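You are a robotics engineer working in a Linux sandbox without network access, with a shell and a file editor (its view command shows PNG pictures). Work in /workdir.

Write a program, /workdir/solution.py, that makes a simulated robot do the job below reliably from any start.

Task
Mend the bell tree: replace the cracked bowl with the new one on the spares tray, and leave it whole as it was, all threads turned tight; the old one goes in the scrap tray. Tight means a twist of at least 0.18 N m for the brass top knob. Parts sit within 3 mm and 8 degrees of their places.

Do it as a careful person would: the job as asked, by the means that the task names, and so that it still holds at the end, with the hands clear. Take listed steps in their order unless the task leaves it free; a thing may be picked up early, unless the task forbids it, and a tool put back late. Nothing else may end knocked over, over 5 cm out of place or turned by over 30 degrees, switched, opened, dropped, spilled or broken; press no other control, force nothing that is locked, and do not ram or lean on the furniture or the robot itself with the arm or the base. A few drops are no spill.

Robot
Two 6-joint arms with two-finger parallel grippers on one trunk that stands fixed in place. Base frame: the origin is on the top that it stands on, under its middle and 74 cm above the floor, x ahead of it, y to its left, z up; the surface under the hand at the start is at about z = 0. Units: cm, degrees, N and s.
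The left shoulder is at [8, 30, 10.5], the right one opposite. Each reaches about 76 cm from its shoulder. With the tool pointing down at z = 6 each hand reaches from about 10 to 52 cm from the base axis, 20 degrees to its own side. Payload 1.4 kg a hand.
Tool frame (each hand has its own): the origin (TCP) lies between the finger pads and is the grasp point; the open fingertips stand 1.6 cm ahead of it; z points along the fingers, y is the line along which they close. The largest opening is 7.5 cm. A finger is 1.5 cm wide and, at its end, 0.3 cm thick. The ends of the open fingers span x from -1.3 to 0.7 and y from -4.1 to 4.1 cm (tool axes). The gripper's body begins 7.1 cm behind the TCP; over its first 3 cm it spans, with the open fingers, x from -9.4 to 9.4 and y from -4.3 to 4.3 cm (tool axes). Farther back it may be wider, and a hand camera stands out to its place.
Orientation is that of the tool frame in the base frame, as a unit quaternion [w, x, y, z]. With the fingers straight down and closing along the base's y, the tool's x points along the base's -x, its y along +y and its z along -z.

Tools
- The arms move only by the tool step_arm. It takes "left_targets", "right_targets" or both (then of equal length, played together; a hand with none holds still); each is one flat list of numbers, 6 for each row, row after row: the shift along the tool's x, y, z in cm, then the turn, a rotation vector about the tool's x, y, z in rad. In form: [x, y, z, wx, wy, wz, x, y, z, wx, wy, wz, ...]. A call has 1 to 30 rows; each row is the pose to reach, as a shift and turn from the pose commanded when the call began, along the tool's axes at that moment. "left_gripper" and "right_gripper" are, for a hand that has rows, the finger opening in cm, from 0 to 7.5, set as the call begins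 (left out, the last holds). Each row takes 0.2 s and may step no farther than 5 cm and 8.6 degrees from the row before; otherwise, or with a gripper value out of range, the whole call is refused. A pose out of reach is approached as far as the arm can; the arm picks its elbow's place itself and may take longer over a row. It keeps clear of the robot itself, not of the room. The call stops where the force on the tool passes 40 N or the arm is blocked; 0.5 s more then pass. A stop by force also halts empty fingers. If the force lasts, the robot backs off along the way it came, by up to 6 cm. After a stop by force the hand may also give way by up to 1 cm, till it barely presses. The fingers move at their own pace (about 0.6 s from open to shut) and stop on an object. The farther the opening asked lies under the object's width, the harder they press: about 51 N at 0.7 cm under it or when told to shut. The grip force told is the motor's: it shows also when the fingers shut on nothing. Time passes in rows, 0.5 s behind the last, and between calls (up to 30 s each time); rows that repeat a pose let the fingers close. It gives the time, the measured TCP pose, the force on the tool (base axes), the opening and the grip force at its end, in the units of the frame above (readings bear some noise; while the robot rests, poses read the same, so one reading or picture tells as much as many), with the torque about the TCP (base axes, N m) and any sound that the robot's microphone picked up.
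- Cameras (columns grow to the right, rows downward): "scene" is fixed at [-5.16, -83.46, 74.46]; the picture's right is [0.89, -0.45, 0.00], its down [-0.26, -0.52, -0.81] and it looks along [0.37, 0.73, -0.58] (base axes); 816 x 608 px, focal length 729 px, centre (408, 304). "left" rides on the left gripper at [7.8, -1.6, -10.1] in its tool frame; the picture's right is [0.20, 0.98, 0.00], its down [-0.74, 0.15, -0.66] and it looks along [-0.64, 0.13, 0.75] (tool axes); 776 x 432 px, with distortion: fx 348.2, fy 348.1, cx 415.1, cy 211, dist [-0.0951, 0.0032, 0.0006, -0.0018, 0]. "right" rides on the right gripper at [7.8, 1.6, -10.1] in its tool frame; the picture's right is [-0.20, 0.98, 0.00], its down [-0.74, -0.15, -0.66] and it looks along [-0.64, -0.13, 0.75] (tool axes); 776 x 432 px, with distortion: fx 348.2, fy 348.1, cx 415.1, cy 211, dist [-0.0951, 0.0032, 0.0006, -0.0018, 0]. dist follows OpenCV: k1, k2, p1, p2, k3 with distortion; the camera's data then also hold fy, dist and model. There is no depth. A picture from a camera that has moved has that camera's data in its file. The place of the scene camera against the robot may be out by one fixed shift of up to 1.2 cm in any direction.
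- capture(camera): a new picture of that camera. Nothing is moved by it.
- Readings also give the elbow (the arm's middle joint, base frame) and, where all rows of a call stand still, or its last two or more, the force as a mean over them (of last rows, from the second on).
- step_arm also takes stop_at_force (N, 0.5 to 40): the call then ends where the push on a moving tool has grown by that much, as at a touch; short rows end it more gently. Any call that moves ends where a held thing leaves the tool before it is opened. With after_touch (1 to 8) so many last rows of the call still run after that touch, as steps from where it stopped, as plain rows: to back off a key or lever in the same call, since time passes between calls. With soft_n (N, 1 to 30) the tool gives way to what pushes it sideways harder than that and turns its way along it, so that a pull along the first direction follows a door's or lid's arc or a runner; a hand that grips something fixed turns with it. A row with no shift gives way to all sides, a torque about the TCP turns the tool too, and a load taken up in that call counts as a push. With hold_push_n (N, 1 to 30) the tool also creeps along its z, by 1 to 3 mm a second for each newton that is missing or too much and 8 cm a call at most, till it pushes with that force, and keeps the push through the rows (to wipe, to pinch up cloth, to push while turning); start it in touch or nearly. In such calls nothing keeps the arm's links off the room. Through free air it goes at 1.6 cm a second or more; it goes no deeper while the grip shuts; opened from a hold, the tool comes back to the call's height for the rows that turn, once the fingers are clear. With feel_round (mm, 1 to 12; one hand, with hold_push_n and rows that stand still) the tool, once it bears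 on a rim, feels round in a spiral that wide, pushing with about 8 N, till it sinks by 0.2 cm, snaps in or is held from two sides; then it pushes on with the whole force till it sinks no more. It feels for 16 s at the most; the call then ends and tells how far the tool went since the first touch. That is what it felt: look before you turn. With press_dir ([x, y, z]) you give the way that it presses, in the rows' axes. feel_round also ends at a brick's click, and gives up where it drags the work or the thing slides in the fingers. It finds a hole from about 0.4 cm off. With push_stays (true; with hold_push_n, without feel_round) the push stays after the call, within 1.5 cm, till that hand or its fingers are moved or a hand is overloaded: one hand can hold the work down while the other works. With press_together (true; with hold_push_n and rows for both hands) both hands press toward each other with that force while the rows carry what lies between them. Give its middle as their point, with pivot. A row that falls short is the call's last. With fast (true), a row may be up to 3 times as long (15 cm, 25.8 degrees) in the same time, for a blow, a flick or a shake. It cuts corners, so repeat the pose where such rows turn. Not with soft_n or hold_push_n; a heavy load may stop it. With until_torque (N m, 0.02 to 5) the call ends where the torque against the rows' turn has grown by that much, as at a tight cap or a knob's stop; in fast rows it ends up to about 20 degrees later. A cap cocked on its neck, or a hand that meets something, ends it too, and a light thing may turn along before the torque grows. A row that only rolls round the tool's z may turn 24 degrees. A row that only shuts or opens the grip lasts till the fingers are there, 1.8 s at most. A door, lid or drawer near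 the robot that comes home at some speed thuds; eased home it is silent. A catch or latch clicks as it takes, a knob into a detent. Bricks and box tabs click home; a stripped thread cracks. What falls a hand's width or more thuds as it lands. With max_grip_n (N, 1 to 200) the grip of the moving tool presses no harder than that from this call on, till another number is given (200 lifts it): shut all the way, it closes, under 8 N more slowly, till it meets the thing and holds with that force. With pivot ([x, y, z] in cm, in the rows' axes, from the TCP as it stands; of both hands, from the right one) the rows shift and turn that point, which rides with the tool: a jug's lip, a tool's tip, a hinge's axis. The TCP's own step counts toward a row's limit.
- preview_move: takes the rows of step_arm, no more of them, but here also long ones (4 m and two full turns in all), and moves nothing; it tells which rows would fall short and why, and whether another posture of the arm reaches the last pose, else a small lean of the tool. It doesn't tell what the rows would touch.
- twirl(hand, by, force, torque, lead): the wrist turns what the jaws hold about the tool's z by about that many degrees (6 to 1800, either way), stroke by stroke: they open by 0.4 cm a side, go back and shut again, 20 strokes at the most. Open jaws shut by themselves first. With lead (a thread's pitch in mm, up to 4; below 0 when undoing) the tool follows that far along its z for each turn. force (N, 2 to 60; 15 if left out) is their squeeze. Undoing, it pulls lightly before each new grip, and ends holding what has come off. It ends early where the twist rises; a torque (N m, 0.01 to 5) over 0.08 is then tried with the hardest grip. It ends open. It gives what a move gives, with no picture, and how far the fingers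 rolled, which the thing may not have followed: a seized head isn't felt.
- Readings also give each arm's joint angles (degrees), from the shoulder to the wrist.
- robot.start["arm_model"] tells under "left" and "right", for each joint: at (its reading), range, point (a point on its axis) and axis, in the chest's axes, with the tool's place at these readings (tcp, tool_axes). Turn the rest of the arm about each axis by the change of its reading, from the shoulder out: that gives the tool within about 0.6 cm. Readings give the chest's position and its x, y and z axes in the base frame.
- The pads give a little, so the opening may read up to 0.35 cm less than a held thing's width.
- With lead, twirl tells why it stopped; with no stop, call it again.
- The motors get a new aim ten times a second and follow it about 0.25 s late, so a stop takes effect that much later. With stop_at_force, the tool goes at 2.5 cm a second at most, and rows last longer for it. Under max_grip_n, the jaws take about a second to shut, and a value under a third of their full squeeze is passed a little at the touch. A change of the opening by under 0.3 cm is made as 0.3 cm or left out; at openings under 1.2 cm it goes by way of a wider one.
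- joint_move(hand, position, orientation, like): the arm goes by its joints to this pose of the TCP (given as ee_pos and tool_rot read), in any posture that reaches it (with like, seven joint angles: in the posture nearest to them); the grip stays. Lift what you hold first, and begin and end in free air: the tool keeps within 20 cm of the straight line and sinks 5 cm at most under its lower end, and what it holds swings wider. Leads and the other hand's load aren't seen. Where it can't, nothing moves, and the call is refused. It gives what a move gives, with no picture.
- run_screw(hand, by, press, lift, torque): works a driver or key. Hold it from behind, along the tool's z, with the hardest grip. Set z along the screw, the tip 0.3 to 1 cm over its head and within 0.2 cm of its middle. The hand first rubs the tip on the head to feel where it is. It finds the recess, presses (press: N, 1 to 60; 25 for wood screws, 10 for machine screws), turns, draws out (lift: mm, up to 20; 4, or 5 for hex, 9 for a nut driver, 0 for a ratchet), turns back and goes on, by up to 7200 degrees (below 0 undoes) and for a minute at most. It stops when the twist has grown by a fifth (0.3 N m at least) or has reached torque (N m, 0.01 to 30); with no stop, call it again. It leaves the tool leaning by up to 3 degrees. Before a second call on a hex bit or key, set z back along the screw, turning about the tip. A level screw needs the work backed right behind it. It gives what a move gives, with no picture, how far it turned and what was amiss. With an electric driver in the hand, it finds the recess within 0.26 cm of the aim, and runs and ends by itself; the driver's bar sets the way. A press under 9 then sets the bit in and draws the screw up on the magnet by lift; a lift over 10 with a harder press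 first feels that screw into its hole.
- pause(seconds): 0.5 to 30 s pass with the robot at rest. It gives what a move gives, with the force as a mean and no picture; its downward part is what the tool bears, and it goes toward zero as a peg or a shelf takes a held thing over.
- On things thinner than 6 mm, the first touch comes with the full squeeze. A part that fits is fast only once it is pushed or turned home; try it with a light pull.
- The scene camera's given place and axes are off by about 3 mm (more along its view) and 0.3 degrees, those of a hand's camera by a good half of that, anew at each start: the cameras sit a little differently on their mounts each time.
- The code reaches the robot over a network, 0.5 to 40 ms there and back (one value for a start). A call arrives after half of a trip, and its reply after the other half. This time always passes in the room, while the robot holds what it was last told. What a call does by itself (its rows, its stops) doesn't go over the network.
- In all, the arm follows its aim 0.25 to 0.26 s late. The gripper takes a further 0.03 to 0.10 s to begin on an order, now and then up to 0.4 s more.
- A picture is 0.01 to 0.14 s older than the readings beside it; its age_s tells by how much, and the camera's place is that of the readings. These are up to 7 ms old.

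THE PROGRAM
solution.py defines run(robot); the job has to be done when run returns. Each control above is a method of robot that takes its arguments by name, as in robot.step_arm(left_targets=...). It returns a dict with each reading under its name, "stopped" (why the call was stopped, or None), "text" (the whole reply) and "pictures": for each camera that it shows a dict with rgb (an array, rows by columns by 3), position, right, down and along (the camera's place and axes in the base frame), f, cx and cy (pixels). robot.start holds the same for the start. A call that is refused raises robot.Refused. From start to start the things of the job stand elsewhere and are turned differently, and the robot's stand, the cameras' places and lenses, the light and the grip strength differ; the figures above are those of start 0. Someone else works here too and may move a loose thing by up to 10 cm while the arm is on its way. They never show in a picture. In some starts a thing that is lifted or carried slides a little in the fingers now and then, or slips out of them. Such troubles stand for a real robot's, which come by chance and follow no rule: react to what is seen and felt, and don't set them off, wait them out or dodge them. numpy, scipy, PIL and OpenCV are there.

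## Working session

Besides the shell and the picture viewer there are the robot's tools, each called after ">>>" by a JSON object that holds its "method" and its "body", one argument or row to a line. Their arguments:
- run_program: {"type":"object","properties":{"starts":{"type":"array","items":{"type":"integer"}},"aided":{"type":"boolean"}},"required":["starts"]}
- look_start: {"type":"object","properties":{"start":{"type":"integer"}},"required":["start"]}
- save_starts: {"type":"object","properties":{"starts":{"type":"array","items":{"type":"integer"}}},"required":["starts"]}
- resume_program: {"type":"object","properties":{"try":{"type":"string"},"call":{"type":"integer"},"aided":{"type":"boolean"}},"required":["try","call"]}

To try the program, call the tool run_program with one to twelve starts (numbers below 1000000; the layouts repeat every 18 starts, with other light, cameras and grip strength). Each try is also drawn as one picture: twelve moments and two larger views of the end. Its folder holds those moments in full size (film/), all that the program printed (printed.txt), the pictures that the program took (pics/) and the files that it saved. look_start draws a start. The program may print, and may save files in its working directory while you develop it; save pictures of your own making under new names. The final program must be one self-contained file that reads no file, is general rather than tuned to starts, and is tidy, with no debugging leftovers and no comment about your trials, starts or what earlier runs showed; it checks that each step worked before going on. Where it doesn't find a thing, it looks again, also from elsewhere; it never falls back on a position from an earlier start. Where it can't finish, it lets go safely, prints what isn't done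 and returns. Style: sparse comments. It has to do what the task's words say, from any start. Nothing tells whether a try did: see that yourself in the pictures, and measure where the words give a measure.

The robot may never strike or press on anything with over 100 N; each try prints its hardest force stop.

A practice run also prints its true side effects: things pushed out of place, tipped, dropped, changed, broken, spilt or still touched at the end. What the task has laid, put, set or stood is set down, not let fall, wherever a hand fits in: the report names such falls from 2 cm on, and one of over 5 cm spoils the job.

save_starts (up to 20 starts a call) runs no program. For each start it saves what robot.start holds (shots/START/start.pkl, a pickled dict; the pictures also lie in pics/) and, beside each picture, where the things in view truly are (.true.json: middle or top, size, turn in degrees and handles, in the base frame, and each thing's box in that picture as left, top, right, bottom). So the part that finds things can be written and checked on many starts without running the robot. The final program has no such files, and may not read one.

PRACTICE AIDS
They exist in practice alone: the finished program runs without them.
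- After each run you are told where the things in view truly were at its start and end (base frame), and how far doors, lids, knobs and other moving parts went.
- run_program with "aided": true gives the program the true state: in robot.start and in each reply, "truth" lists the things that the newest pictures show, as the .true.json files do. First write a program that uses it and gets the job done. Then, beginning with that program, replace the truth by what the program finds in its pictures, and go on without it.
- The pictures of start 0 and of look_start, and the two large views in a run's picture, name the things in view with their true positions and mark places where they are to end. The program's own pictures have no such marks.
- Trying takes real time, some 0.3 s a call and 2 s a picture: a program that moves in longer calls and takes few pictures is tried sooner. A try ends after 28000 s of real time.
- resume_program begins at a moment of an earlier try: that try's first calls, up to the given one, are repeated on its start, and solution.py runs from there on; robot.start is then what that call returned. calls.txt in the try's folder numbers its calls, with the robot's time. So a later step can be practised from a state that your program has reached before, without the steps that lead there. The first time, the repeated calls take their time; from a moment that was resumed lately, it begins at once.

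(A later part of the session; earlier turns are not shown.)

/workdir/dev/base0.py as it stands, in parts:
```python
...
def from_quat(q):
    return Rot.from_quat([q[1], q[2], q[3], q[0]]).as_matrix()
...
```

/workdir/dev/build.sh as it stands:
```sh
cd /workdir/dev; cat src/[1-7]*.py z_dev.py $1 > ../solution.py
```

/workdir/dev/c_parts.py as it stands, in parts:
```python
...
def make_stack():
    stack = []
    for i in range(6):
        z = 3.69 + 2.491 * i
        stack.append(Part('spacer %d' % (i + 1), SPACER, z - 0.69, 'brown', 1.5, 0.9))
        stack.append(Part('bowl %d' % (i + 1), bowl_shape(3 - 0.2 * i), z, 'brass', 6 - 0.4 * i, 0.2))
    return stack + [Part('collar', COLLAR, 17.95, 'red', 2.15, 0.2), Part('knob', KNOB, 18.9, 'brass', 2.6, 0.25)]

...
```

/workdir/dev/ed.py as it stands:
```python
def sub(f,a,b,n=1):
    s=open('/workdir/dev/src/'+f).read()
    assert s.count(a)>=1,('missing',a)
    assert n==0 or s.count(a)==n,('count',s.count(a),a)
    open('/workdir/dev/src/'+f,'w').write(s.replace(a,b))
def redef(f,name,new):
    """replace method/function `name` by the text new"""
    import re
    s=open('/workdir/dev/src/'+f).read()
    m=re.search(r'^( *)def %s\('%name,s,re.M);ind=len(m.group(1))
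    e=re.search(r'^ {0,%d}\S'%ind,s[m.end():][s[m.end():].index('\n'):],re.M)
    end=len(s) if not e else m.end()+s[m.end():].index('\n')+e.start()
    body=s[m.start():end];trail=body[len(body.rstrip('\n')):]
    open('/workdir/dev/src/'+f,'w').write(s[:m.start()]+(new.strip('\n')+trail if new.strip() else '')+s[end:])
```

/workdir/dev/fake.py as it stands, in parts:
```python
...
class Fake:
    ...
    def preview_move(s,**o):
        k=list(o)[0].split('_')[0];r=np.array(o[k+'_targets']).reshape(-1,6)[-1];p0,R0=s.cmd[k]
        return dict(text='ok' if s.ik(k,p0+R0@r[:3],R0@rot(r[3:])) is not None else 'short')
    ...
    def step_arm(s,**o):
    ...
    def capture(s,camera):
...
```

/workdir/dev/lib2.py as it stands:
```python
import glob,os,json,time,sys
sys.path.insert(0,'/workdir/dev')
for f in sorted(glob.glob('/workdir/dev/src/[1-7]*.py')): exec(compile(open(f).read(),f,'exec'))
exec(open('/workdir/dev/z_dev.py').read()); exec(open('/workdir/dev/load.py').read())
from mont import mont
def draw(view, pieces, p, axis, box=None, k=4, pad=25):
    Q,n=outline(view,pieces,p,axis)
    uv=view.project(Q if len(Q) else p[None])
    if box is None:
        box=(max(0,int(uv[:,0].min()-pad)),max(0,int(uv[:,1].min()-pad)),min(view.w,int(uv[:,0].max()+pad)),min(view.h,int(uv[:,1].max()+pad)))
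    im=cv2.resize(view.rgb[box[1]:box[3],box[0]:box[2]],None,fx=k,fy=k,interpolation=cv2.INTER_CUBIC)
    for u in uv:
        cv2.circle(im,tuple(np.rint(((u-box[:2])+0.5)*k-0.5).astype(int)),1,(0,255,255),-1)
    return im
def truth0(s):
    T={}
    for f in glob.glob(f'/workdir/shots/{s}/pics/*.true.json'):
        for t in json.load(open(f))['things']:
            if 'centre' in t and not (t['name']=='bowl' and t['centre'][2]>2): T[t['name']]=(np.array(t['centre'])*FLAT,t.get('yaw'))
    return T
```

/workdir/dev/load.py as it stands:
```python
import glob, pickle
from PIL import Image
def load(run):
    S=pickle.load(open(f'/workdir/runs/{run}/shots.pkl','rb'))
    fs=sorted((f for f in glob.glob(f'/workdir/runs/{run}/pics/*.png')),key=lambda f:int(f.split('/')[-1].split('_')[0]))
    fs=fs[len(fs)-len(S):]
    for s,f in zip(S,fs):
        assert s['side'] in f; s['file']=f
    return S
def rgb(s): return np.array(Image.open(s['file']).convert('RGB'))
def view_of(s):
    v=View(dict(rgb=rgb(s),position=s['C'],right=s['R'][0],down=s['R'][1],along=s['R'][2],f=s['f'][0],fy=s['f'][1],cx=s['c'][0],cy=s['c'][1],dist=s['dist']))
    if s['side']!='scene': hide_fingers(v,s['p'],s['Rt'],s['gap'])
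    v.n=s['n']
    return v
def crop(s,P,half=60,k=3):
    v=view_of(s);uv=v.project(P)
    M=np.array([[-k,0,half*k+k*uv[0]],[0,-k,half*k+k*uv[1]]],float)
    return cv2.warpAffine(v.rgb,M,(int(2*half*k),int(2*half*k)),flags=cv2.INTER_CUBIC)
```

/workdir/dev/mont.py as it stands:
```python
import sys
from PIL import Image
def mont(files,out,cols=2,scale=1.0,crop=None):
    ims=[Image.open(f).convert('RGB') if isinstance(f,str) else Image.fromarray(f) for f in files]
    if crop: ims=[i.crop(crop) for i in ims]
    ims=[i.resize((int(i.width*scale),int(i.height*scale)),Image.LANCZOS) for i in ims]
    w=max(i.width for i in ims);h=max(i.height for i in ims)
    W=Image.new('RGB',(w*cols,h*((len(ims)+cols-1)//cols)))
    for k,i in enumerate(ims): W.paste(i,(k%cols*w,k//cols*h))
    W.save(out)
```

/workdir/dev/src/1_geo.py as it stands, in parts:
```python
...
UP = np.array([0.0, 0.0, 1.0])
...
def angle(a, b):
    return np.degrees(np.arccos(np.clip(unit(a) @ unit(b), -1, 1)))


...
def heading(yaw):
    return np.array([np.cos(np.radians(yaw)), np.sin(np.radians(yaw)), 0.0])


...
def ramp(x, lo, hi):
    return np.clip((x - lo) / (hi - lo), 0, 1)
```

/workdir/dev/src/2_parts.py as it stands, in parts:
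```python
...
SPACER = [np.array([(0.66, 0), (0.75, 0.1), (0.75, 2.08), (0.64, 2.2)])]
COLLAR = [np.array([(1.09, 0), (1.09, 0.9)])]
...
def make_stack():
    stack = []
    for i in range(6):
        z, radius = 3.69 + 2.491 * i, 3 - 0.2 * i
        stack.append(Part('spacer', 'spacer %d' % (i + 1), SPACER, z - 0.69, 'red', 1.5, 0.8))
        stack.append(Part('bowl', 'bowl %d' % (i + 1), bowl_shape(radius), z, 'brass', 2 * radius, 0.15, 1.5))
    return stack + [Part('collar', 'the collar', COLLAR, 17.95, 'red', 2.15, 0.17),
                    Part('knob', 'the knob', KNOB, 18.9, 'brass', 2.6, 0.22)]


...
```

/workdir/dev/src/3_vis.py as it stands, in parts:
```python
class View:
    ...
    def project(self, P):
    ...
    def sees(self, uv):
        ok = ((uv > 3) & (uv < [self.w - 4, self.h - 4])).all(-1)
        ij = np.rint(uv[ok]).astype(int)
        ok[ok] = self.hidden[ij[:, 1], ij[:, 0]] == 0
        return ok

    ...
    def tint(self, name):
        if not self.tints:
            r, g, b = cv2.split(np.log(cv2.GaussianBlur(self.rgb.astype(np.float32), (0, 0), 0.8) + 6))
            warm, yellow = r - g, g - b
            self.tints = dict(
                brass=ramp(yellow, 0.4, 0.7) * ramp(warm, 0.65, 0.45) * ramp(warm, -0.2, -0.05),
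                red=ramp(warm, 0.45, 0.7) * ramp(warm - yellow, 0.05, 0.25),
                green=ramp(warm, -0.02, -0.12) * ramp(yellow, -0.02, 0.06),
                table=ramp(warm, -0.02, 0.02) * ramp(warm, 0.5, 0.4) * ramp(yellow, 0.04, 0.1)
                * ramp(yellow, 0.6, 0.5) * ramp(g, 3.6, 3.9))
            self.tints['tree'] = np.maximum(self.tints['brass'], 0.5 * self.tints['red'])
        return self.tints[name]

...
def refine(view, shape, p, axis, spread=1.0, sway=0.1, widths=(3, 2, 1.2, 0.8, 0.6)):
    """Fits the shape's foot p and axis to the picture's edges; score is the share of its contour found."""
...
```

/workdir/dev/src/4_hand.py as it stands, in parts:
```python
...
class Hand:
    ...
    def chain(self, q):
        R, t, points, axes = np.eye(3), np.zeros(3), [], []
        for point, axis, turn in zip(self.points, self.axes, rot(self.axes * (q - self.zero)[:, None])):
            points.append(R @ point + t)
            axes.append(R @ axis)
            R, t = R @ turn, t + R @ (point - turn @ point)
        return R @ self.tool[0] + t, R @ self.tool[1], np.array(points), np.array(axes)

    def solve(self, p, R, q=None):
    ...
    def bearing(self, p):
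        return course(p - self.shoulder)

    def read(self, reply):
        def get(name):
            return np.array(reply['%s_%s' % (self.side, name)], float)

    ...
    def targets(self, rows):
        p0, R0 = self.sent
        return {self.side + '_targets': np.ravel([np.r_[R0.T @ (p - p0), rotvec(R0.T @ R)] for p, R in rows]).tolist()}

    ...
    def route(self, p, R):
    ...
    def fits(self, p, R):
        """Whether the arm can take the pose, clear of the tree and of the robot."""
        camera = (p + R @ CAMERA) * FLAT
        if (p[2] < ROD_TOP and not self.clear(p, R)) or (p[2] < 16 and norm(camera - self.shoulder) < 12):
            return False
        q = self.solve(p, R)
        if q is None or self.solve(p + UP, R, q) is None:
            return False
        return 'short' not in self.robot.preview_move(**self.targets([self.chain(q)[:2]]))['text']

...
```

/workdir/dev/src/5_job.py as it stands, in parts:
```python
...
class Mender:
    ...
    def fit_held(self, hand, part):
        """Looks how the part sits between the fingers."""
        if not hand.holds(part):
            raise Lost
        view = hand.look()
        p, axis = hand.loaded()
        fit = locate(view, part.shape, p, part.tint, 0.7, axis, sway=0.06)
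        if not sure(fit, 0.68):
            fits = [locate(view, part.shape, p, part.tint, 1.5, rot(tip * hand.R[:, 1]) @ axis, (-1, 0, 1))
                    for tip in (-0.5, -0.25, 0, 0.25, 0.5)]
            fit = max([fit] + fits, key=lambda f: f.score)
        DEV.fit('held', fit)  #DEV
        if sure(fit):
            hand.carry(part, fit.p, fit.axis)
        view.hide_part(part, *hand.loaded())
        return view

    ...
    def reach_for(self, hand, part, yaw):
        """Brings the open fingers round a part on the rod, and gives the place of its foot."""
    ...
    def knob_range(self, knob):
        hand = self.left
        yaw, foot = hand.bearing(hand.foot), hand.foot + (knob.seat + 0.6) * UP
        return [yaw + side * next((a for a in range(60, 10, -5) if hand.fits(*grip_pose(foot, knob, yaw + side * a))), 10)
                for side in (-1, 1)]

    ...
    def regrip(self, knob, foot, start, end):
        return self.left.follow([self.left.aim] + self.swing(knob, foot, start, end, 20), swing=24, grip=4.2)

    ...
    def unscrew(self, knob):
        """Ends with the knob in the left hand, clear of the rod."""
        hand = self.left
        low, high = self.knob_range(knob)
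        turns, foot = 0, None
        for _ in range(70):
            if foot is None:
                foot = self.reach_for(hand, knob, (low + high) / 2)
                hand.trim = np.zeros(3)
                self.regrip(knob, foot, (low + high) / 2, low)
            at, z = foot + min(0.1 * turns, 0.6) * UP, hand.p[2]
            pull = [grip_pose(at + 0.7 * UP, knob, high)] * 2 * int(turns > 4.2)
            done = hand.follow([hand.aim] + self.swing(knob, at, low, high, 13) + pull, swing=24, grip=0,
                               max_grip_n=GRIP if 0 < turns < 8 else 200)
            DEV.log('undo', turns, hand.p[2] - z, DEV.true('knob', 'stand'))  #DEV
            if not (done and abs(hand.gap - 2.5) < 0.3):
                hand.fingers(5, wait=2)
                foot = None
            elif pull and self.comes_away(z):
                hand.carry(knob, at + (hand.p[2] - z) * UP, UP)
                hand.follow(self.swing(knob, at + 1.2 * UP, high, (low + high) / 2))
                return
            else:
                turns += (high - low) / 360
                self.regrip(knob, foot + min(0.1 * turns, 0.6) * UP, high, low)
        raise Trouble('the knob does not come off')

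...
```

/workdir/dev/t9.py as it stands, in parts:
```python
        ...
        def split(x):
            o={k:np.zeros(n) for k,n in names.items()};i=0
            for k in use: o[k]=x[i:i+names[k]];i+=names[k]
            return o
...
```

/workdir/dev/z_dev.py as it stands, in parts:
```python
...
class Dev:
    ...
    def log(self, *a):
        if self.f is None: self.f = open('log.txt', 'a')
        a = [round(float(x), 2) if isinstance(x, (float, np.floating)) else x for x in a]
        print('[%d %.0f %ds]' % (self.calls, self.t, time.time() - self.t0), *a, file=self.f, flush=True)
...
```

```bash
cd /workdir && sed -n '136,143p' runs/008_start0/calls.txt | cut -c1-150; cat > solution.py <<'E'
import numpy as np
from scipy.spatial.transform import Rotation
def run(robot):
    s=robot.start
    print(list(s.keys()))
    R=Rotation.from_quat(np.roll(s['left_tool_rot'],-1)).as_matrix()
    up=R.T@[0,0,1]
    def T(r): print(r['left_ee_pos'],r['left_finger_gap'],[(t['name'],t['centre']) for t in r.get('truth',[]) if 'centre' in t and t['centre'][2]>16])
    T(robot.step_arm(left_targets=list(up*0.45)+[0,0,0]))
    T(robot.step_arm(left_targets=[0]*6*4,left_gripper=0,max_grip_n=30))
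    T(robot.step_arm(left_targets=sum([list(up*0.8*k)+[0,0,0] for k in range(1,5)],[])))
    T(robot.capture(camera='right'))
E
```

```text
136 215.7 s step_arm
137 215.7 s capture
138 216.6 s step_arm
139 217.4 s step_arm
140 218.1 s step_arm
141 220.4 s step_arm
142 221.8 s step_arm
143 227.0 s step_arm
```

>>> {"method": "resume_program", "body": {
  "try": "008_start0",
  "call": 140,
  "aided": true
}}

```text
start 0: the program crashed; ended at 223 s after 4 calls; force stops 0; side effects: tree collar is still touched; picture: runs/009_start0/film.png
truly, at the start (base frame, cm): bell tree stand middle [20.7, 9.8, 10.1], turned -85.0 degrees; bowl middle [20.7, 9.8, 4.6], turned -85.0 degrees; bowl middle [20.7, 9.8, 7.1], turned -85.0 degrees; bowl middle [20.7, 9.8, 9.6], turned -85.0 degrees; bowl middle [26.0, 25.8, 1.5], turned 83.0 degrees; bowl middle [20.7, 9.8, 14.6], turned -85.0 degrees; bowl middle [20.7, 9.8, 17.0], turned -85.0 degrees; red collar middle [20.7, 9.8, 18.4], turned -85.0 degrees; brass top knob middle [20.7, 9.8, 20.2], turned -85.0 degrees; cracked bowl middle [20.7, 9.8, 12.1], turned -85.0 degrees; scrap tray top [28.4, -18.6, 0.4], turned -103.0 degrees; bell tree leaflet middle [57.3, -33.7, 13.3], turned -81.0 degrees; spares tray middle [26.0, 25.8, 0.6], turned -97.0 degrees; scrap tray middle [28.4, -18.6, 1.3], turned -103.0 degrees; blue t-shirt middle [48.7, 3.1, 3.2], its own corners (two of the hem, then the upper outer ends) [[56.6, 3.5, 0.1], [49.4, 2.7, 0.1], [43.8, 12.9, 0.1], [54.2, -4.6, 0.1]], the middle of its top edge [40.3, 5.3, 0.5], 20% lying open
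truly, at the end (base frame, cm): bell tree stand middle [20.7, 9.8, 10.1], turned -85.0 degrees; bowl middle [20.7, 9.8, 4.6], turned -85.0 degrees; bowl middle [20.7, 9.8, 7.1], turned -85.0 degrees; bowl middle [20.7, 9.8, 9.6], turned -85.0 degrees; bowl middle [26.0, 25.8, 1.5], turned 83.0 degrees; bowl middle [20.7, 9.8, 14.6], turned -85.0 degrees; wooden spacer middle [20.7, 9.8, 16.6], turned -85.0 degrees; bowl middle [20.7, 9.8, 17.1], turned -85.0 degrees; red collar middle [20.6, 9.8, 21.6], turned -86.0 degrees; brass top knob middle [38.8, 39.8, 1.3], turned -20.0 degrees; cracked bowl middle [20.7, 9.8, 12.1], turned -85.0 degrees; scrap tray top [28.4, -18.6, 0.4], turned -103.0 degrees; scrap tray middle [28.4, -18.6, 1.3], turned -103.0 degrees; spares tray middle [26.0, 25.8, 0.6], turned -97.0 degrees; blue t-shirt middle [48.7, 3.1, 3.2], its own corners (two of the hem, then the upper outer ends) [[56.6, 3.5, 0.1], [49.4, 2.7, 0.1], [43.8, 12.9, 0.1], [54.2, -4.6, 0.1]], the middle of its top edge [40.3, 5.3, 0.5], 20% lying open
['stopped', 'text', 'time_s', 'left_ee_pos', 'left_tool_rot', 'left_contact_force', 'left_torque', 'left_finger_gap', 'left_finger_force', 'left_joint angles', 'left_elbow', 'right_ee_pos', 'right_tool_rot', 'right_contact_force', 'right_torque', 'right_finger_gap', 'right_finger_force', 'right_joint angles', 'right_elbow', "left joints allow a turn about the tool's z of", 'chest position', 'chest axes', 'truth', 'pictures', 'arm_model']
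[20.35, 8.66, 21.16] 4.73 [('bowl', [20.7, 9.8, 17.0]), ('red collar', [20.7, 9.8, 18.4])]
[20.25, 8.62, 21.11] 2.03 [('bowl', [20.7, 9.8, 17.0]), ('red collar', [20.7, 9.7, 18.4])]
[20.25, 8.69, 24.31] 2.03 [('bowl', [20.7, 9.8, 17.1]), ('red collar', [20.6, 9.8, 21.6])]
Traceback (most recent call last):
  File "solution.py", line 12, in run
    T(robot.capture(camera='right'))
    ~^^^^^^^^^^^^^^^^^^^^^^^^^^^^^^^
  File "solution.py", line 8, in T
    def T(r): print(r['left_ee_pos'],r['left_finger_gap'],[(t['name'],t['centre']) for t in r.get('truth',[]) if 'centre' in t and t['centre'][2]>16])
                    ~^^^^^^^^^^^^^^^
KeyError: 'left_ee_pos'
```

```bash
cd /workdir/dev; cat > t15.py <<'E'
exec(open('lib2.py').read())
def chroma(v,P):
    uv=v.project(P); ok=v.sees(uv); ij=np.rint(uv[ok]).astype(int)
    L=np.log(cv2.GaussianBlur(v.rgb.astype(np.float32),(0,0),0.8)+6)[ij[:,1],ij[:,0]]
    q=lambda x: np.percentile(x,[10,30,50,70,90])
    return 'warm',q(L[:,0]-L[:,1]),'yel',q(L[:,1]-L[:,2]),'w-y',q(L[:,0]-2*L[:,1]+L[:,2]),'g',q(L[:,1])
S=load('008_start16')
for i,p in ((31,[38.4,24.35,4.3]),(32,[38.64,24.3,-.22]),(33,[38.68,24.26,-.34]),(41,[31.12,30.84,-.19]),(42,[31.15,30.96,-.28]),(44,[31.11,30.97,-.27]),(30,[22.46,-5.75,15.63])):
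    v=view_of(S[i]); f=refine(v,SPACER,np.array(p,float),UP,sway=0.02)
    print(i,f.p,round(f.score,2),*chroma(v,f.inside))
    if p[2]<1: print('   table',*chroma(v,f.p+np.array([3*heading(a) for a in range(0,360,10)])))
S=load('008_start0')
for i,p in ((26,[19.69,9.63,15.55]),):
    v=view_of(S[i]); f=refine(v,SPACER,np.array(p,float),UP,sway=0.02)
    print(i,f.p,round(f.score,2),*chroma(v,f.inside))
v=view_of(S[20]);print('   table',*chroma(v,np.array([37.5,39.8,0])+np.array([3*heading(a) for a in range(0,360,10)])))
for s in range(20):
    st=pickle.load(open(f'/workdir/shots/{s}/start.pkl','rb'))
    out=[]
    for c in ('left','right'):
        L=np.log(cv2.blur(st['pictures'][c]['rgb'].astype(np.float32),(5,5))+6)
        T=L[:150].reshape(-1,3); F=L[330:400,330:480].reshape(-1,3)
        out+=[c,np.median(np.c_[T[:,0]-T[:,1],T[:,1]-T[:,2],T[:,1]],0),np.median(np.c_[F[:,0]-F[:,1],F[:,1]-F[:,2],F[:,1]],0)]
    print(s,*out)
E
python3 t15.py
```

```text
31 [38.56 24.31  4.22] 0.81 warm [0.05 0.5  0.52 0.54 0.57] yel [0.12 0.27 0.3  0.31 0.33] w-y [-0.11  0.21  0.22  0.23  0.25] g [2.6  3.74 3.85 3.91 3.93]
32 [38.63 24.3  -0.22] 0.82 warm [0.42 0.44 0.47 0.5  0.53] yel [0.11 0.22 0.26 0.29 0.32] w-y [0.16 0.19 0.22 0.25 0.31] g [2.78 3.47 3.61 3.69 3.79]
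   table warm [0.11 0.12 0.12 0.14 0.25] yel [0.19 0.21 0.23 0.23 0.26] w-y [-0.11 -0.1  -0.1  -0.09  0.03] g [4.58 4.96 5.11 5.13 5.16]
33 [38.67 24.26 -0.32] 0.82 warm [0.49 0.53 0.55 0.58 0.64] yel [0.17 0.24 0.29 0.34 0.39] w-y [0.18 0.22 0.26 0.31 0.45] g [2.93 3.04 3.27 3.56 3.76]
   table warm [0.11 0.12 0.14 0.15 0.31] yel [0.21 0.22 0.23 0.24 0.26] w-y [-0.11 -0.11 -0.1  -0.09  0.06] g [4.32 4.79 4.83 4.92 5.03]
41 [31.12 30.84 -0.2 ] 0.81 warm [0.45 0.48 0.5  0.54 0.64] yel [0.16 0.25 0.27 0.31 0.34] w-y [0.14 0.18 0.22 0.3  0.52] g [2.6  3.4  3.61 3.69 3.81]
   table warm [0.11 0.12 0.13 0.16 0.21] yel [0.19 0.2  0.22 0.26 0.27] w-y [-0.12 -0.11 -0.09 -0.08 -0.03] g [4.82 5.   5.05 5.18 5.22]
42 [31.14 30.96 -0.27] 0.82 warm [0.49 0.52 0.55 0.57 0.7 ] yel [0.18 0.23 0.29 0.33 0.38] w-y [0.13 0.19 0.23 0.37 0.53] g [3.09 3.28 3.47 3.63 3.96]
   table warm [0.12 0.14 0.15 0.16 0.17] yel [0.2  0.23 0.25 0.26 0.27] w-y [-0.12 -0.11 -0.1  -0.09 -0.07] g [4.84 4.94 5.03 5.07 5.12]
44 [31.11 30.97 -0.27] 0.82 warm [0.48 0.51 0.54 0.57 0.63] yel [0.2  0.22 0.3  0.33 0.36] w-y [0.14 0.19 0.25 0.33 0.42] g [3.18 3.37 3.56 3.68 4.  ]
   table warm [0.11 0.14 0.15 0.16 0.18] yel [0.2  0.22 0.25 0.26 0.27] w-y [-0.12 -0.11 -0.1  -0.09 -0.07] g [4.93 4.99 5.08 5.12 5.16]
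30 [22.34 -5.57 15.75] 0.67 warm [0.42 0.5  0.56 0.6  0.65] yel [0.15 0.19 0.27 0.34 0.44] w-y [0.06 0.2  0.27 0.32 0.37] g [3.49 3.55 3.7  3.82 3.94]
26 [19.5   9.79 15.68] 0.71 warm [0.35 0.45 0.52 0.6  0.64] yel [0.14 0.21 0.34 0.42 0.55] w-y [-0.05  0.11  0.21  0.26  0.29] g [3.31 3.4  3.63 3.72 3.85]
   table warm [0.15 0.16 0.16 0.17 0.18] yel [0.24 0.25 0.26 0.26 0.31] w-y [-0.13 -0.1  -0.09 -0.09 -0.08] g [4.48 4.51 4.57 4.98 5.02]
0 left [0.15 0.22 4.99] [0.11 0.19 4.36] right [0.2  0.26 5.03] [0.14 0.13 4.06]
1 left [0.11 0.21 5.08] [0.01 0.12 3.94] right [0.13 0.21 5.  ] [0.07 0.12 3.86]
2 left [0.12 0.25 4.94] [0.06 0.17 4.34] right [0.22 0.3  4.8 ] [0.15 0.18 4.24]
3 left [0.09 0.21 5.1 ] [0.02 0.14 4.47] right [0.19 0.28 4.8 ] [0.15 0.22 3.87]
4 left [0.13 0.18 4.97] [0.04 0.1  4.54] right [0.15 0.21 4.69] [0.08 0.09 4.61]
5 left [0.13 0.22 5.03] [0.06 0.15 4.76] right [0.15 0.24 4.84] [0.07 0.11 4.2 ]
6 left [0.11 0.24 5.13] [0.03 0.18 4.74] right [0.13 0.28 5.04] [0.06 0.17 4.56]
7 left [0.14 0.24 5.15] [0.08 0.19 4.67] right [0.11 0.24 5.11] [0.05 0.13 3.86]
8 left [0.08 0.15 5.05] [-0.03  0.08  4.45] right [0.13 0.23 4.82] [0.06 0.11 4.24]
9 left [0.13 0.2  5.14] [0.06 0.14 4.64] right [0.16 0.24 4.7 ] [0.08 0.11 4.57]
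10 left [0.1  0.17 5.34] [0.05 0.11 4.91] right [0.16 0.24 5.24] [0.08 0.11 4.61]
11 left [0.06 0.19 5.38] [0.07 0.14 4.9 ] right [0.09 0.19 5.1 ] [0.03 0.07 3.95]
12 left [0.08 0.18 4.92] [0.01 0.1  4.44] right [0.15 0.23 4.92] [0.07 0.1  4.44]
13 left [0.13 0.27 5.08] [0.06 0.2  4.68] right [0.13 0.23 4.98] [0.06 0.09 4.33]
14 left [0.15 0.2  5.05] [0.09 0.13 3.96] right [0.15 0.22 4.8 ] [0.08 0.1  4.12]
15 left [0.12 0.2  5.08] [0.02 0.13 4.63] right [0.14 0.26 4.85] [0.07 0.14 4.5 ]
16 left [0.12 0.19 5.15] [0.03 0.12 4.52] right [0.1  0.22 5.08] [0.05 0.13 4.6 ]
17 left [0.09 0.2  5.1 ] [0.04 0.17 4.66] right [0.12 0.23 4.85] [0.04 0.09 4.39]
18 left [0.15 0.25 4.99] [0.12 0.22 4.51] right [0.17 0.26 4.86] [0.09 0.12 4.11]
19 left [0.11 0.15 5.2 ] [0.   0.09 4.6 ] right [0.1  0.18 5.02] [0.08 0.14 3.92]
```

```bash
cd /workdir/dev; cat > e7.py <<'E'
exec(open('/workdir/dev/ed.py').read())
sub('4_hand.py',"""        return 'short' not in self.robot.preview_move(**self.targets([self.chain(q)[:2]]))['text']""",
"""        way = [self.solve(*pose) for pose in self.route(p, R)[:-1]] + [q]
        rows = [self.chain(q)[:2] for q in way if q is not None]
        return 'short' not in self.robot.preview_move(**self.targets(rows[-30:]))['text']""")
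sub('2_parts.py',"SPACER, z - 0.69, 'red'","SPACER, z - 0.69, 'brown'")
sub('2_parts.py',"2.15, 0.17)","2.15, 0.45)")
sub('3_vis.py',"""                green=ramp(""","""                brown=ramp(warm, 0.28, 0.42) * ramp(warm, 1.0, 0.8) * ramp(warm - yellow, 0.02, 0.13),
                green=ramp(""")
sub('3_vis.py',"np.maximum(self.tints['brass'], 0.5 * self.tints['red'])","np.maximum(self.tints['brass'], 0.5 * np.maximum(self.tints['red'], self.tints['brown']))")
sub('5_job.py',"fit = max([fit] + fits, key=lambda f: f.score)","fit = max([fit] + fits, key=lambda f: f.score - angle(f.axis, axis) / 300)")
sub('5_job.py',"""        low, high = self.knob_range(knob)
        turns, foot = 0, None
        for _ in range(70):
            if foot is None:
                foot = self.reach_for(hand, knob, (low + high) / 2)
                hand.trim = np.zeros(3)
                self.regrip(knob, foot, (low + high) / 2, low)
""","""        turns, foot = 0, None
        for _ in range(70):
            if foot is None:
                yaw = hand.bearing(hand.foot)
                foot = self.reach_for(hand, knob, yaw)
                low, high = self.knob_range(knob)
                hand.trim = np.zeros(3)
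                self.regrip(knob, foot, yaw, low)
""")
E
python3 e7.py; cat >> t15.py <<'E'
E
python3 - <<'E'
exec(open('/workdir/dev/t15.py').read().split("S=load")[0])
for r,i,p in (('008_start16',24,[39.15,32.89,-.37]),('008_start16',23,[39.06,32.83,4.02]),('008_start0',23,[10.27,54.19,3.85]),('008_start0',24,[10.84,57.23,2.1])):
    v=view_of(load(r)[i]); f=refine(v,COLLAR,np.array(p,float),UP,sway=0.02)
    print(i,f.p,round(f.score,2),*chroma(v,f.inside))
E
python3 fake.py 1 | tail -5; bash build.sh
```

```text
24 [39.15 32.89 -0.37] 0.85 warm [0.78 0.82 0.83 0.85 0.87] yel [0.09 0.12 0.13 0.15 0.18] w-y [0.64 0.66 0.68 0.73 0.76] g [3.45 3.54 3.67 3.75 3.78]
23 [39.03 32.82  4.04] 0.86 warm [0.71 0.78 0.91 0.93 0.95] yel [0.08 0.17 0.21 0.22 0.23] w-y [0.59 0.66 0.71 0.72 0.73] g [2.82 2.97 3.62 3.65 3.69]
23 [10.27 54.22  3.84] 0.84 warm [0.8  0.85 0.94 0.95 0.98] yel [0.12 0.17 0.24 0.27 0.29] w-y [0.65 0.68 0.69 0.71 0.73] g [2.8  3.02 3.23 3.27 3.4 ]
24 [10.85 57.23  2.1 ] 0.85 warm [0.85 0.87 0.88 0.89 0.9 ] yel [0.13 0.14 0.17 0.22 0.27] w-y [0.62 0.67 0.71 0.73 0.75] g [3.31 3.47 3.71 3.76 3.78]
start 1
Not done: taking off spacer 6, and all that follows (spacer 6 was not found within reach).
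  t 255 calls 191 pics 45 turns 5.6 scrap [-6.6 26.4 11.2] bad [('spacer 6', array([38.9, 24.2,  0. ])), ('bowl 6', array([22.3, 49.4, -0. ])), ('the collar', array([39.3, 32.9,  0. ])), ('the knob', array([14.2, 54. , -0.1])), ('new', array([21. , 24.3,  0.6]))]
  real 11
```

```bash
cd /workdir/dev; python3 - <<'E'
exec(open('/workdir/dev/ed.py').read())
sub('3_vis.py',"ramp(warm, 1.0, 0.8) * ramp(warm - yellow, 0.02, 0.13)","ramp(warm - yellow, 0.02, 0.13) * ramp(warm - yellow, 0.6, 0.45)")
E
cat fake.py
```

```text
"""Crude offline stand-in for the robot: ideal kinematics, flat-colour pictures, no physics."""
import sys,json,glob,os
os.system('bash /workdir/dev/build.sh')
exec(compile(open('/workdir/solution.py').read(),'/workdir/solution.py','exec'))
os.makedirs('/tmp/fake',exist_ok=True)
class Fake:
    class Refused(Exception): pass
    def __init__(s,n,events=()):
        s.start=pickle.load(open(f'/workdir/shots/{n}/start.pkl','rb'));T={};s.events=list(events)
        for f in glob.glob(f'/workdir/shots/{n}/pics/*.true.json'):
            for t in json.load(open(f))['things']:
                if 'centre' in t and not (t['name']=='bowl' and t['centre'][2]>2): T[t['name']]=[np.array(t['centre'])*FLAT,t.get('yaw')]
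        s.T=T;s.foot=T['bell tree stand'][0];s.t=0;s.n=0
        s.H={k:Hand(s,k) for k in ('left','right')};s.pose={k:h.told for k,h in s.H.items()};s.gap={k:7.5 for k in s.H};s.held={k:None for k in s.H};s.q={k:h.q for k,h in s.H.items()};s.sq={k:0 for k in s.H}
        s.cam={}
        for k,h in s.H.items():
            v=View(s.start['pictures'][k]);s.cam[k]=(h.told[1].T@(v.C-h.told[0]),v.R@h.told[1],h.mount)
        s.parts=make_stack()
        for p in s.parts: p.p=s.foot+p.seat*UP;p.a=UP;p.col=(200,150,40) if p.tint=='brass' else (130,40,35)
        s.parts[7].col=(80,72,30);new=make_stack()[7];new.p=T['bowl'][0]+0.6*UP;new.a=UP;new.col=(200,150,40);new.name='new';s.knob=s.parts[-1];s.parts.append(new)
        s.turns=0;s.Tz=0;s.cmd=dict(s.pose)
    def reply(s,stopped=None,text=''):
        r=dict(stopped=stopped,text=text or (stopped or ''),time_s=round(s.t,1))
        for k in s.H:
            p,R=s.pose[k];r.update({k+'_ee_pos':p,k+'_tool_rot':np.roll(Rotation.from_matrix(R).as_quat(),1),k+'_joint angles':np.insert(np.degrees(s.q[k]),2,0),k+'_finger_gap':s.gap[k],k+'_finger_force':s.sq[k],k+'_torque':[0,0,s.Tz],k+'_contact_force':[0,0,0]})
        return r
    def rest(s,part):
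        d=norm((part.p-s.foot)*FLAT)
        if d<0.7:
            if d>0.2 and part.p[2]+part.hole>19.7 and getattr(part,'off',0): return 20.1-part.hole
            return part.seat+(min(s.turns,5.5)*0.109 if part is s.knob else 0)
        for n,z in (('spares tray',.6),('scrap tray',.4)):
            if np.abs(spin(-s.T[n][1])@(part.p-s.T[n][0]))[:2].max()<5.5: return z
        return 2.4 if d<5 else 0
    def low(s,part): return min(surface(pc,part.p,part.a,24)[:,2].min() for pc in part.shape)
    def drop(s,k):
        part=s.held[k][0];s.held[k]=None
        lim=dict(bowl=80,spacer=30,collar=60,knob=50)[part.kind];t=angle(part.a,UP);mid=part.p+part.a*part.height/2
        fall=s.low(part)-s.rest(part)
        part.a=UP if t<lim else -UP if t>180-lim or part.kind=='bowl' else unit(part.a*FLAT)
        part.p=mid-part.a*part.height/2
        if part.a[2]<-.9 and part.tint=='red': part.p=part.p+part.a*part.height;part.a=UP
        part.p[2]+=s.rest(part)-s.low(part)
        if fall>0.4: print('   fall',part.name,round(fall,1))
    def setgrip(s,k,g):
        p,R=s.pose[k]
        if s.held[k] and g>s.gap[k]: s.drop(k)
        if s.held[k]: return
        for part in sorted(s.parts,key=lambda x:-x.width):
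            P=(np.vstack([surface(np.linspace(pc[0],pc[-1],2) if 0 else pc,part.p,part.a,24) for pc in part.shape]+[surface(np.array([(part.width/2,z) for z in np.linspace(0,part.height if part.tint=='red' else .8,6)]),part.p,part.a,24)])-p)@R
            m=(P[:,2]<1.6)&(P[:,2]>-1)&(P[:,0]<.7)&(P[:,0]>-.5-0.8*(1.6-P[:,2]))&(np.abs(P[:,1])<s.gap[k]/2+.1)
            if m.any() and np.ptp(P[m,1])>max(g,.5):
                part.p=part.p-R[:,1]*(P[m,1].max()+P[m,1].min())/2
                s.held[k]=(part,R.T@(part.p-p),R.T@part.a);s.gap[k]=np.ptp(P[m,1])-0.1;s.sq[k]=30;return
        s.gap[k]=g;s.sq[k]=0
    def ik(s,k,p,R):
        h=s.H[k];q=h.solve(p,R,s.q[k]);c=p+R@CAMERA
        if (norm((c-h.shoulder)*FLAT)<9.5 and c[2]<14) or norm(c*FLAT)<6: return None
        return q
    def preview_move(s,**o):
        k=list(o)[0].split('_')[0];r=np.array(o[k+'_targets']).reshape(-1,6)[-1];p0,R0=s.cmd[k]
        return dict(text='ok' if s.ik(k,p0+R0@r[:3],R0@rot(r[3:])) is not None else 'short')
    def joint_move(s,hand,position,orientation,like):
        s.t+=.8;return s.reply()
    def step_arm(s,**o):
        k=[x for x in o if x.endswith('targets')][0].split('_')[0];rows=np.array(o[k+'_targets']).reshape(-1,6);p0,R0=s.cmd[k]
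        assert len(rows)<=30
        f=3 if o.get('fast') else 1;prev=np.zeros(6)
        for r in rows:
            if norm(r[:3]-prev[:3])>5*f or np.degrees(norm(rotvec(rot(r[3:])@rot(prev[3:]).T)))>8.6*f: raise s.Refused('step')
            prev=r
        if k+'_gripper' in o: s.setgrip(k,o[k+'_gripper'])
        s.t+=.55;s.Tz=0
        for r in rows:
            s.t+=.2;p,R=p0+R0@r[:3],R0@rot(r[3:]);q=s.ik(k,p,R)
            if q is None: s.cmd[k]=s.pose[k];print('   OUT OF REACH',k,p,DEV.tag);return s.reply(text='out of reach')
            s.cmd[k]=p,R;stop=None
            if s.held[k]:
                part,lp,la=s.held[k];was=part.p;part.p,part.a=p+R@lp,R@la;dz=max(0,s.rest(part)-s.low(part))
                if part.p[2]+part.hole>20.2: part.off=1
                elif part.p[2]+dz+part.hole<19.9: part.off=0
                if part is s.knob and norm(was-s.foot-19.2*UP)<.7:
                    d=rotvec(R@s.pose[k][1].T)[2]/2/np.pi;s.turns=np.clip(s.turns+d,0,5.6);s.Tz=(.3 if d<0 else 0)+(.4*(1-s.turns/.06) if s.turns<.06 else 0)+.4*(s.turns==0)
                    if s.turns<5.5: dz=s.rest(part)-part.p[2]
                    if 'until_torque' in o and s.turns<.02: stop='torque'
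                p=p+dz*UP;part.p=part.p+dz*UP
            s.pose[k]=p,R;s.q[k]=q
            P=p+np.vstack([PALM,CAMERA,[(-.5,y*s.gap[k]/2,1.6) for y in (-1,1)]])@R.T
            top=max(x.p[2]+x.height for x in s.parts if norm((x.p-s.foot)*FLAT)<1 and not (s.held[k] and s.held[k][0] is x))
            d=np.linalg.norm((P-s.foot)*FLAT,axis=1)
            if np.any((P[:-2,2]<22.5)&(d[:-2]<4.5)) or np.any((P[-2:,2]<top-2.6)&(d[-2:]<2.4)) or P[:,2].min()<-.3: print('   HIT',k,p,DEV.tag)
            for e in s.events:
                if e(s,k): s.events.remove(e);stop=getattr(e,'stop',None);break
            if stop: s.cmd[k]=s.pose[k];return s.reply(stop)
        return s.reply()
    def capture(s,camera):
        pic=dict(s.start['pictures'][camera]);s.n+=1
        if camera!='scene':
            p,R=s.pose[camera];c,A,m=s.cam[camera];A=A@R.T;pic.update(position=p+R@c,right=A[0],down=A[1],along=A[2])
        v=View(pic)
        if camera!='scene': v.C=v.C-R@m
        im=np.full((v.h,v.w,3),(120,125,120),np.uint8)
        def paint(P,col,line=True):
            if ((P-v.C)@v.R[2]).min()<1 or np.linalg.norm(v.ideal(P),axis=1).min()>1.75: return
            cv2.fillConvexPoly(im,cv2.convexHull(np.rint(np.clip(v.project(P),-3000,3000)*16).astype(np.int32)),col,cv2.LINE_AA,4)
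        for g in grid(np.arange(-10,80,5),np.arange(-60,62,5)): paint(g+grid([0,5.2],[0,5.2]),(190,165,130))
        box=lambda n,h,zs:np.array([(x,y,z) for x in np.linspace(-h,h,5) for y in np.linspace(-h,h,5) for z in zs])@spin(s.T[n][1] or 0).T+s.T[n][0]
        paint(box('spares tray',6,(0,1.1)),(170,140,100));paint(box('spares tray',5.3,(.6,)),(60,100,70));paint(box('scrap tray',6,(0,2.5)),(180,50,45));paint(box('blue t-shirt',9,(0,4)),(50,110,140))
        L=[(surface(BASE[0],s.foot,UP),(30,28,25),999)]+[(surface(np.array([(.28,z),(.28,z+.5)]),s.foot,UP,20),(110,110,115),abs(z+.25-v.C[2])+1.3) for z in np.arange(2.6,20,.5)]
        for part in s.parts:
            for i,pc in enumerate(part.shape):
                P=surface(pc,part.p,part.a);L.append((P,tuple(int(c*(1-.25*((s.parts.index(part)//2+i)%2))) for c in part.col),abs(P[:,2].mean()-v.C[2])+(1.2 if part.kind=='spacer' else 0)))
        for P,col,d in sorted(L,key=lambda x:-x[2]): paint(P,col)
        if camera!='scene':
            hide_fingers(v,p,R,s.gap[camera]);im[cv2.erode(v.hidden,np.ones((5,5)))>0]=(45,43,42)
        pic['rgb']=cv2.GaussianBlur(im,(0,0),.7)
        if SAVE: cv2.imwrite('/tmp/fake/%03d.png'%(s.n-1),pic['rgb'][...,::-1])
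        return dict(pictures={camera:pic},text='')
    def report(s):
        bad=[(p.name,p.p.round(1)) for p in s.parts if p is not s.parts[7] and (norm(p.p-s.foot-p.seat*UP)>.3 or p.a[2]<.9)]
        print('  t',round(s.t),'calls',DEV.calls,'pics',s.n,'turns',round(s.turns,3),'scrap',(s.parts[7].p-s.T['scrap tray'][0]).round(1),'bad',bad)
SAVE=True
def go(n,events=()):
    global DEV
    os.chdir('/tmp/fake');DEV=Dev();DEV.f=open(f'log{n}.txt','w');DEV.dump=lambda:0
    r=Fake(n,events);t0=time.time();print('start',n)
    try: run(r)
    except Exception: traceback.print_exc()
    r.report();print('  real',round(time.time()-t0),flush=True)
if __name__=='__main__':
    for n in sys.argv[1:]: go(int(n))
```

```bash
cd /workdir/dev; sed -i "s/else (130,40,35)/else (130,45,38) if p.tint=='red' else (80,44,31)/" fake.py; python3 fake.py 1 | tail -5; bash build.sh
```

```text
start 1
The bell tree is mended.
  t 538 calls 430 pics 108 turns 0.0 scrap [-0.1 -0.1  0.4] bad [('the knob', array([16.5,  4.4, 18.8]))]
  real 22
```

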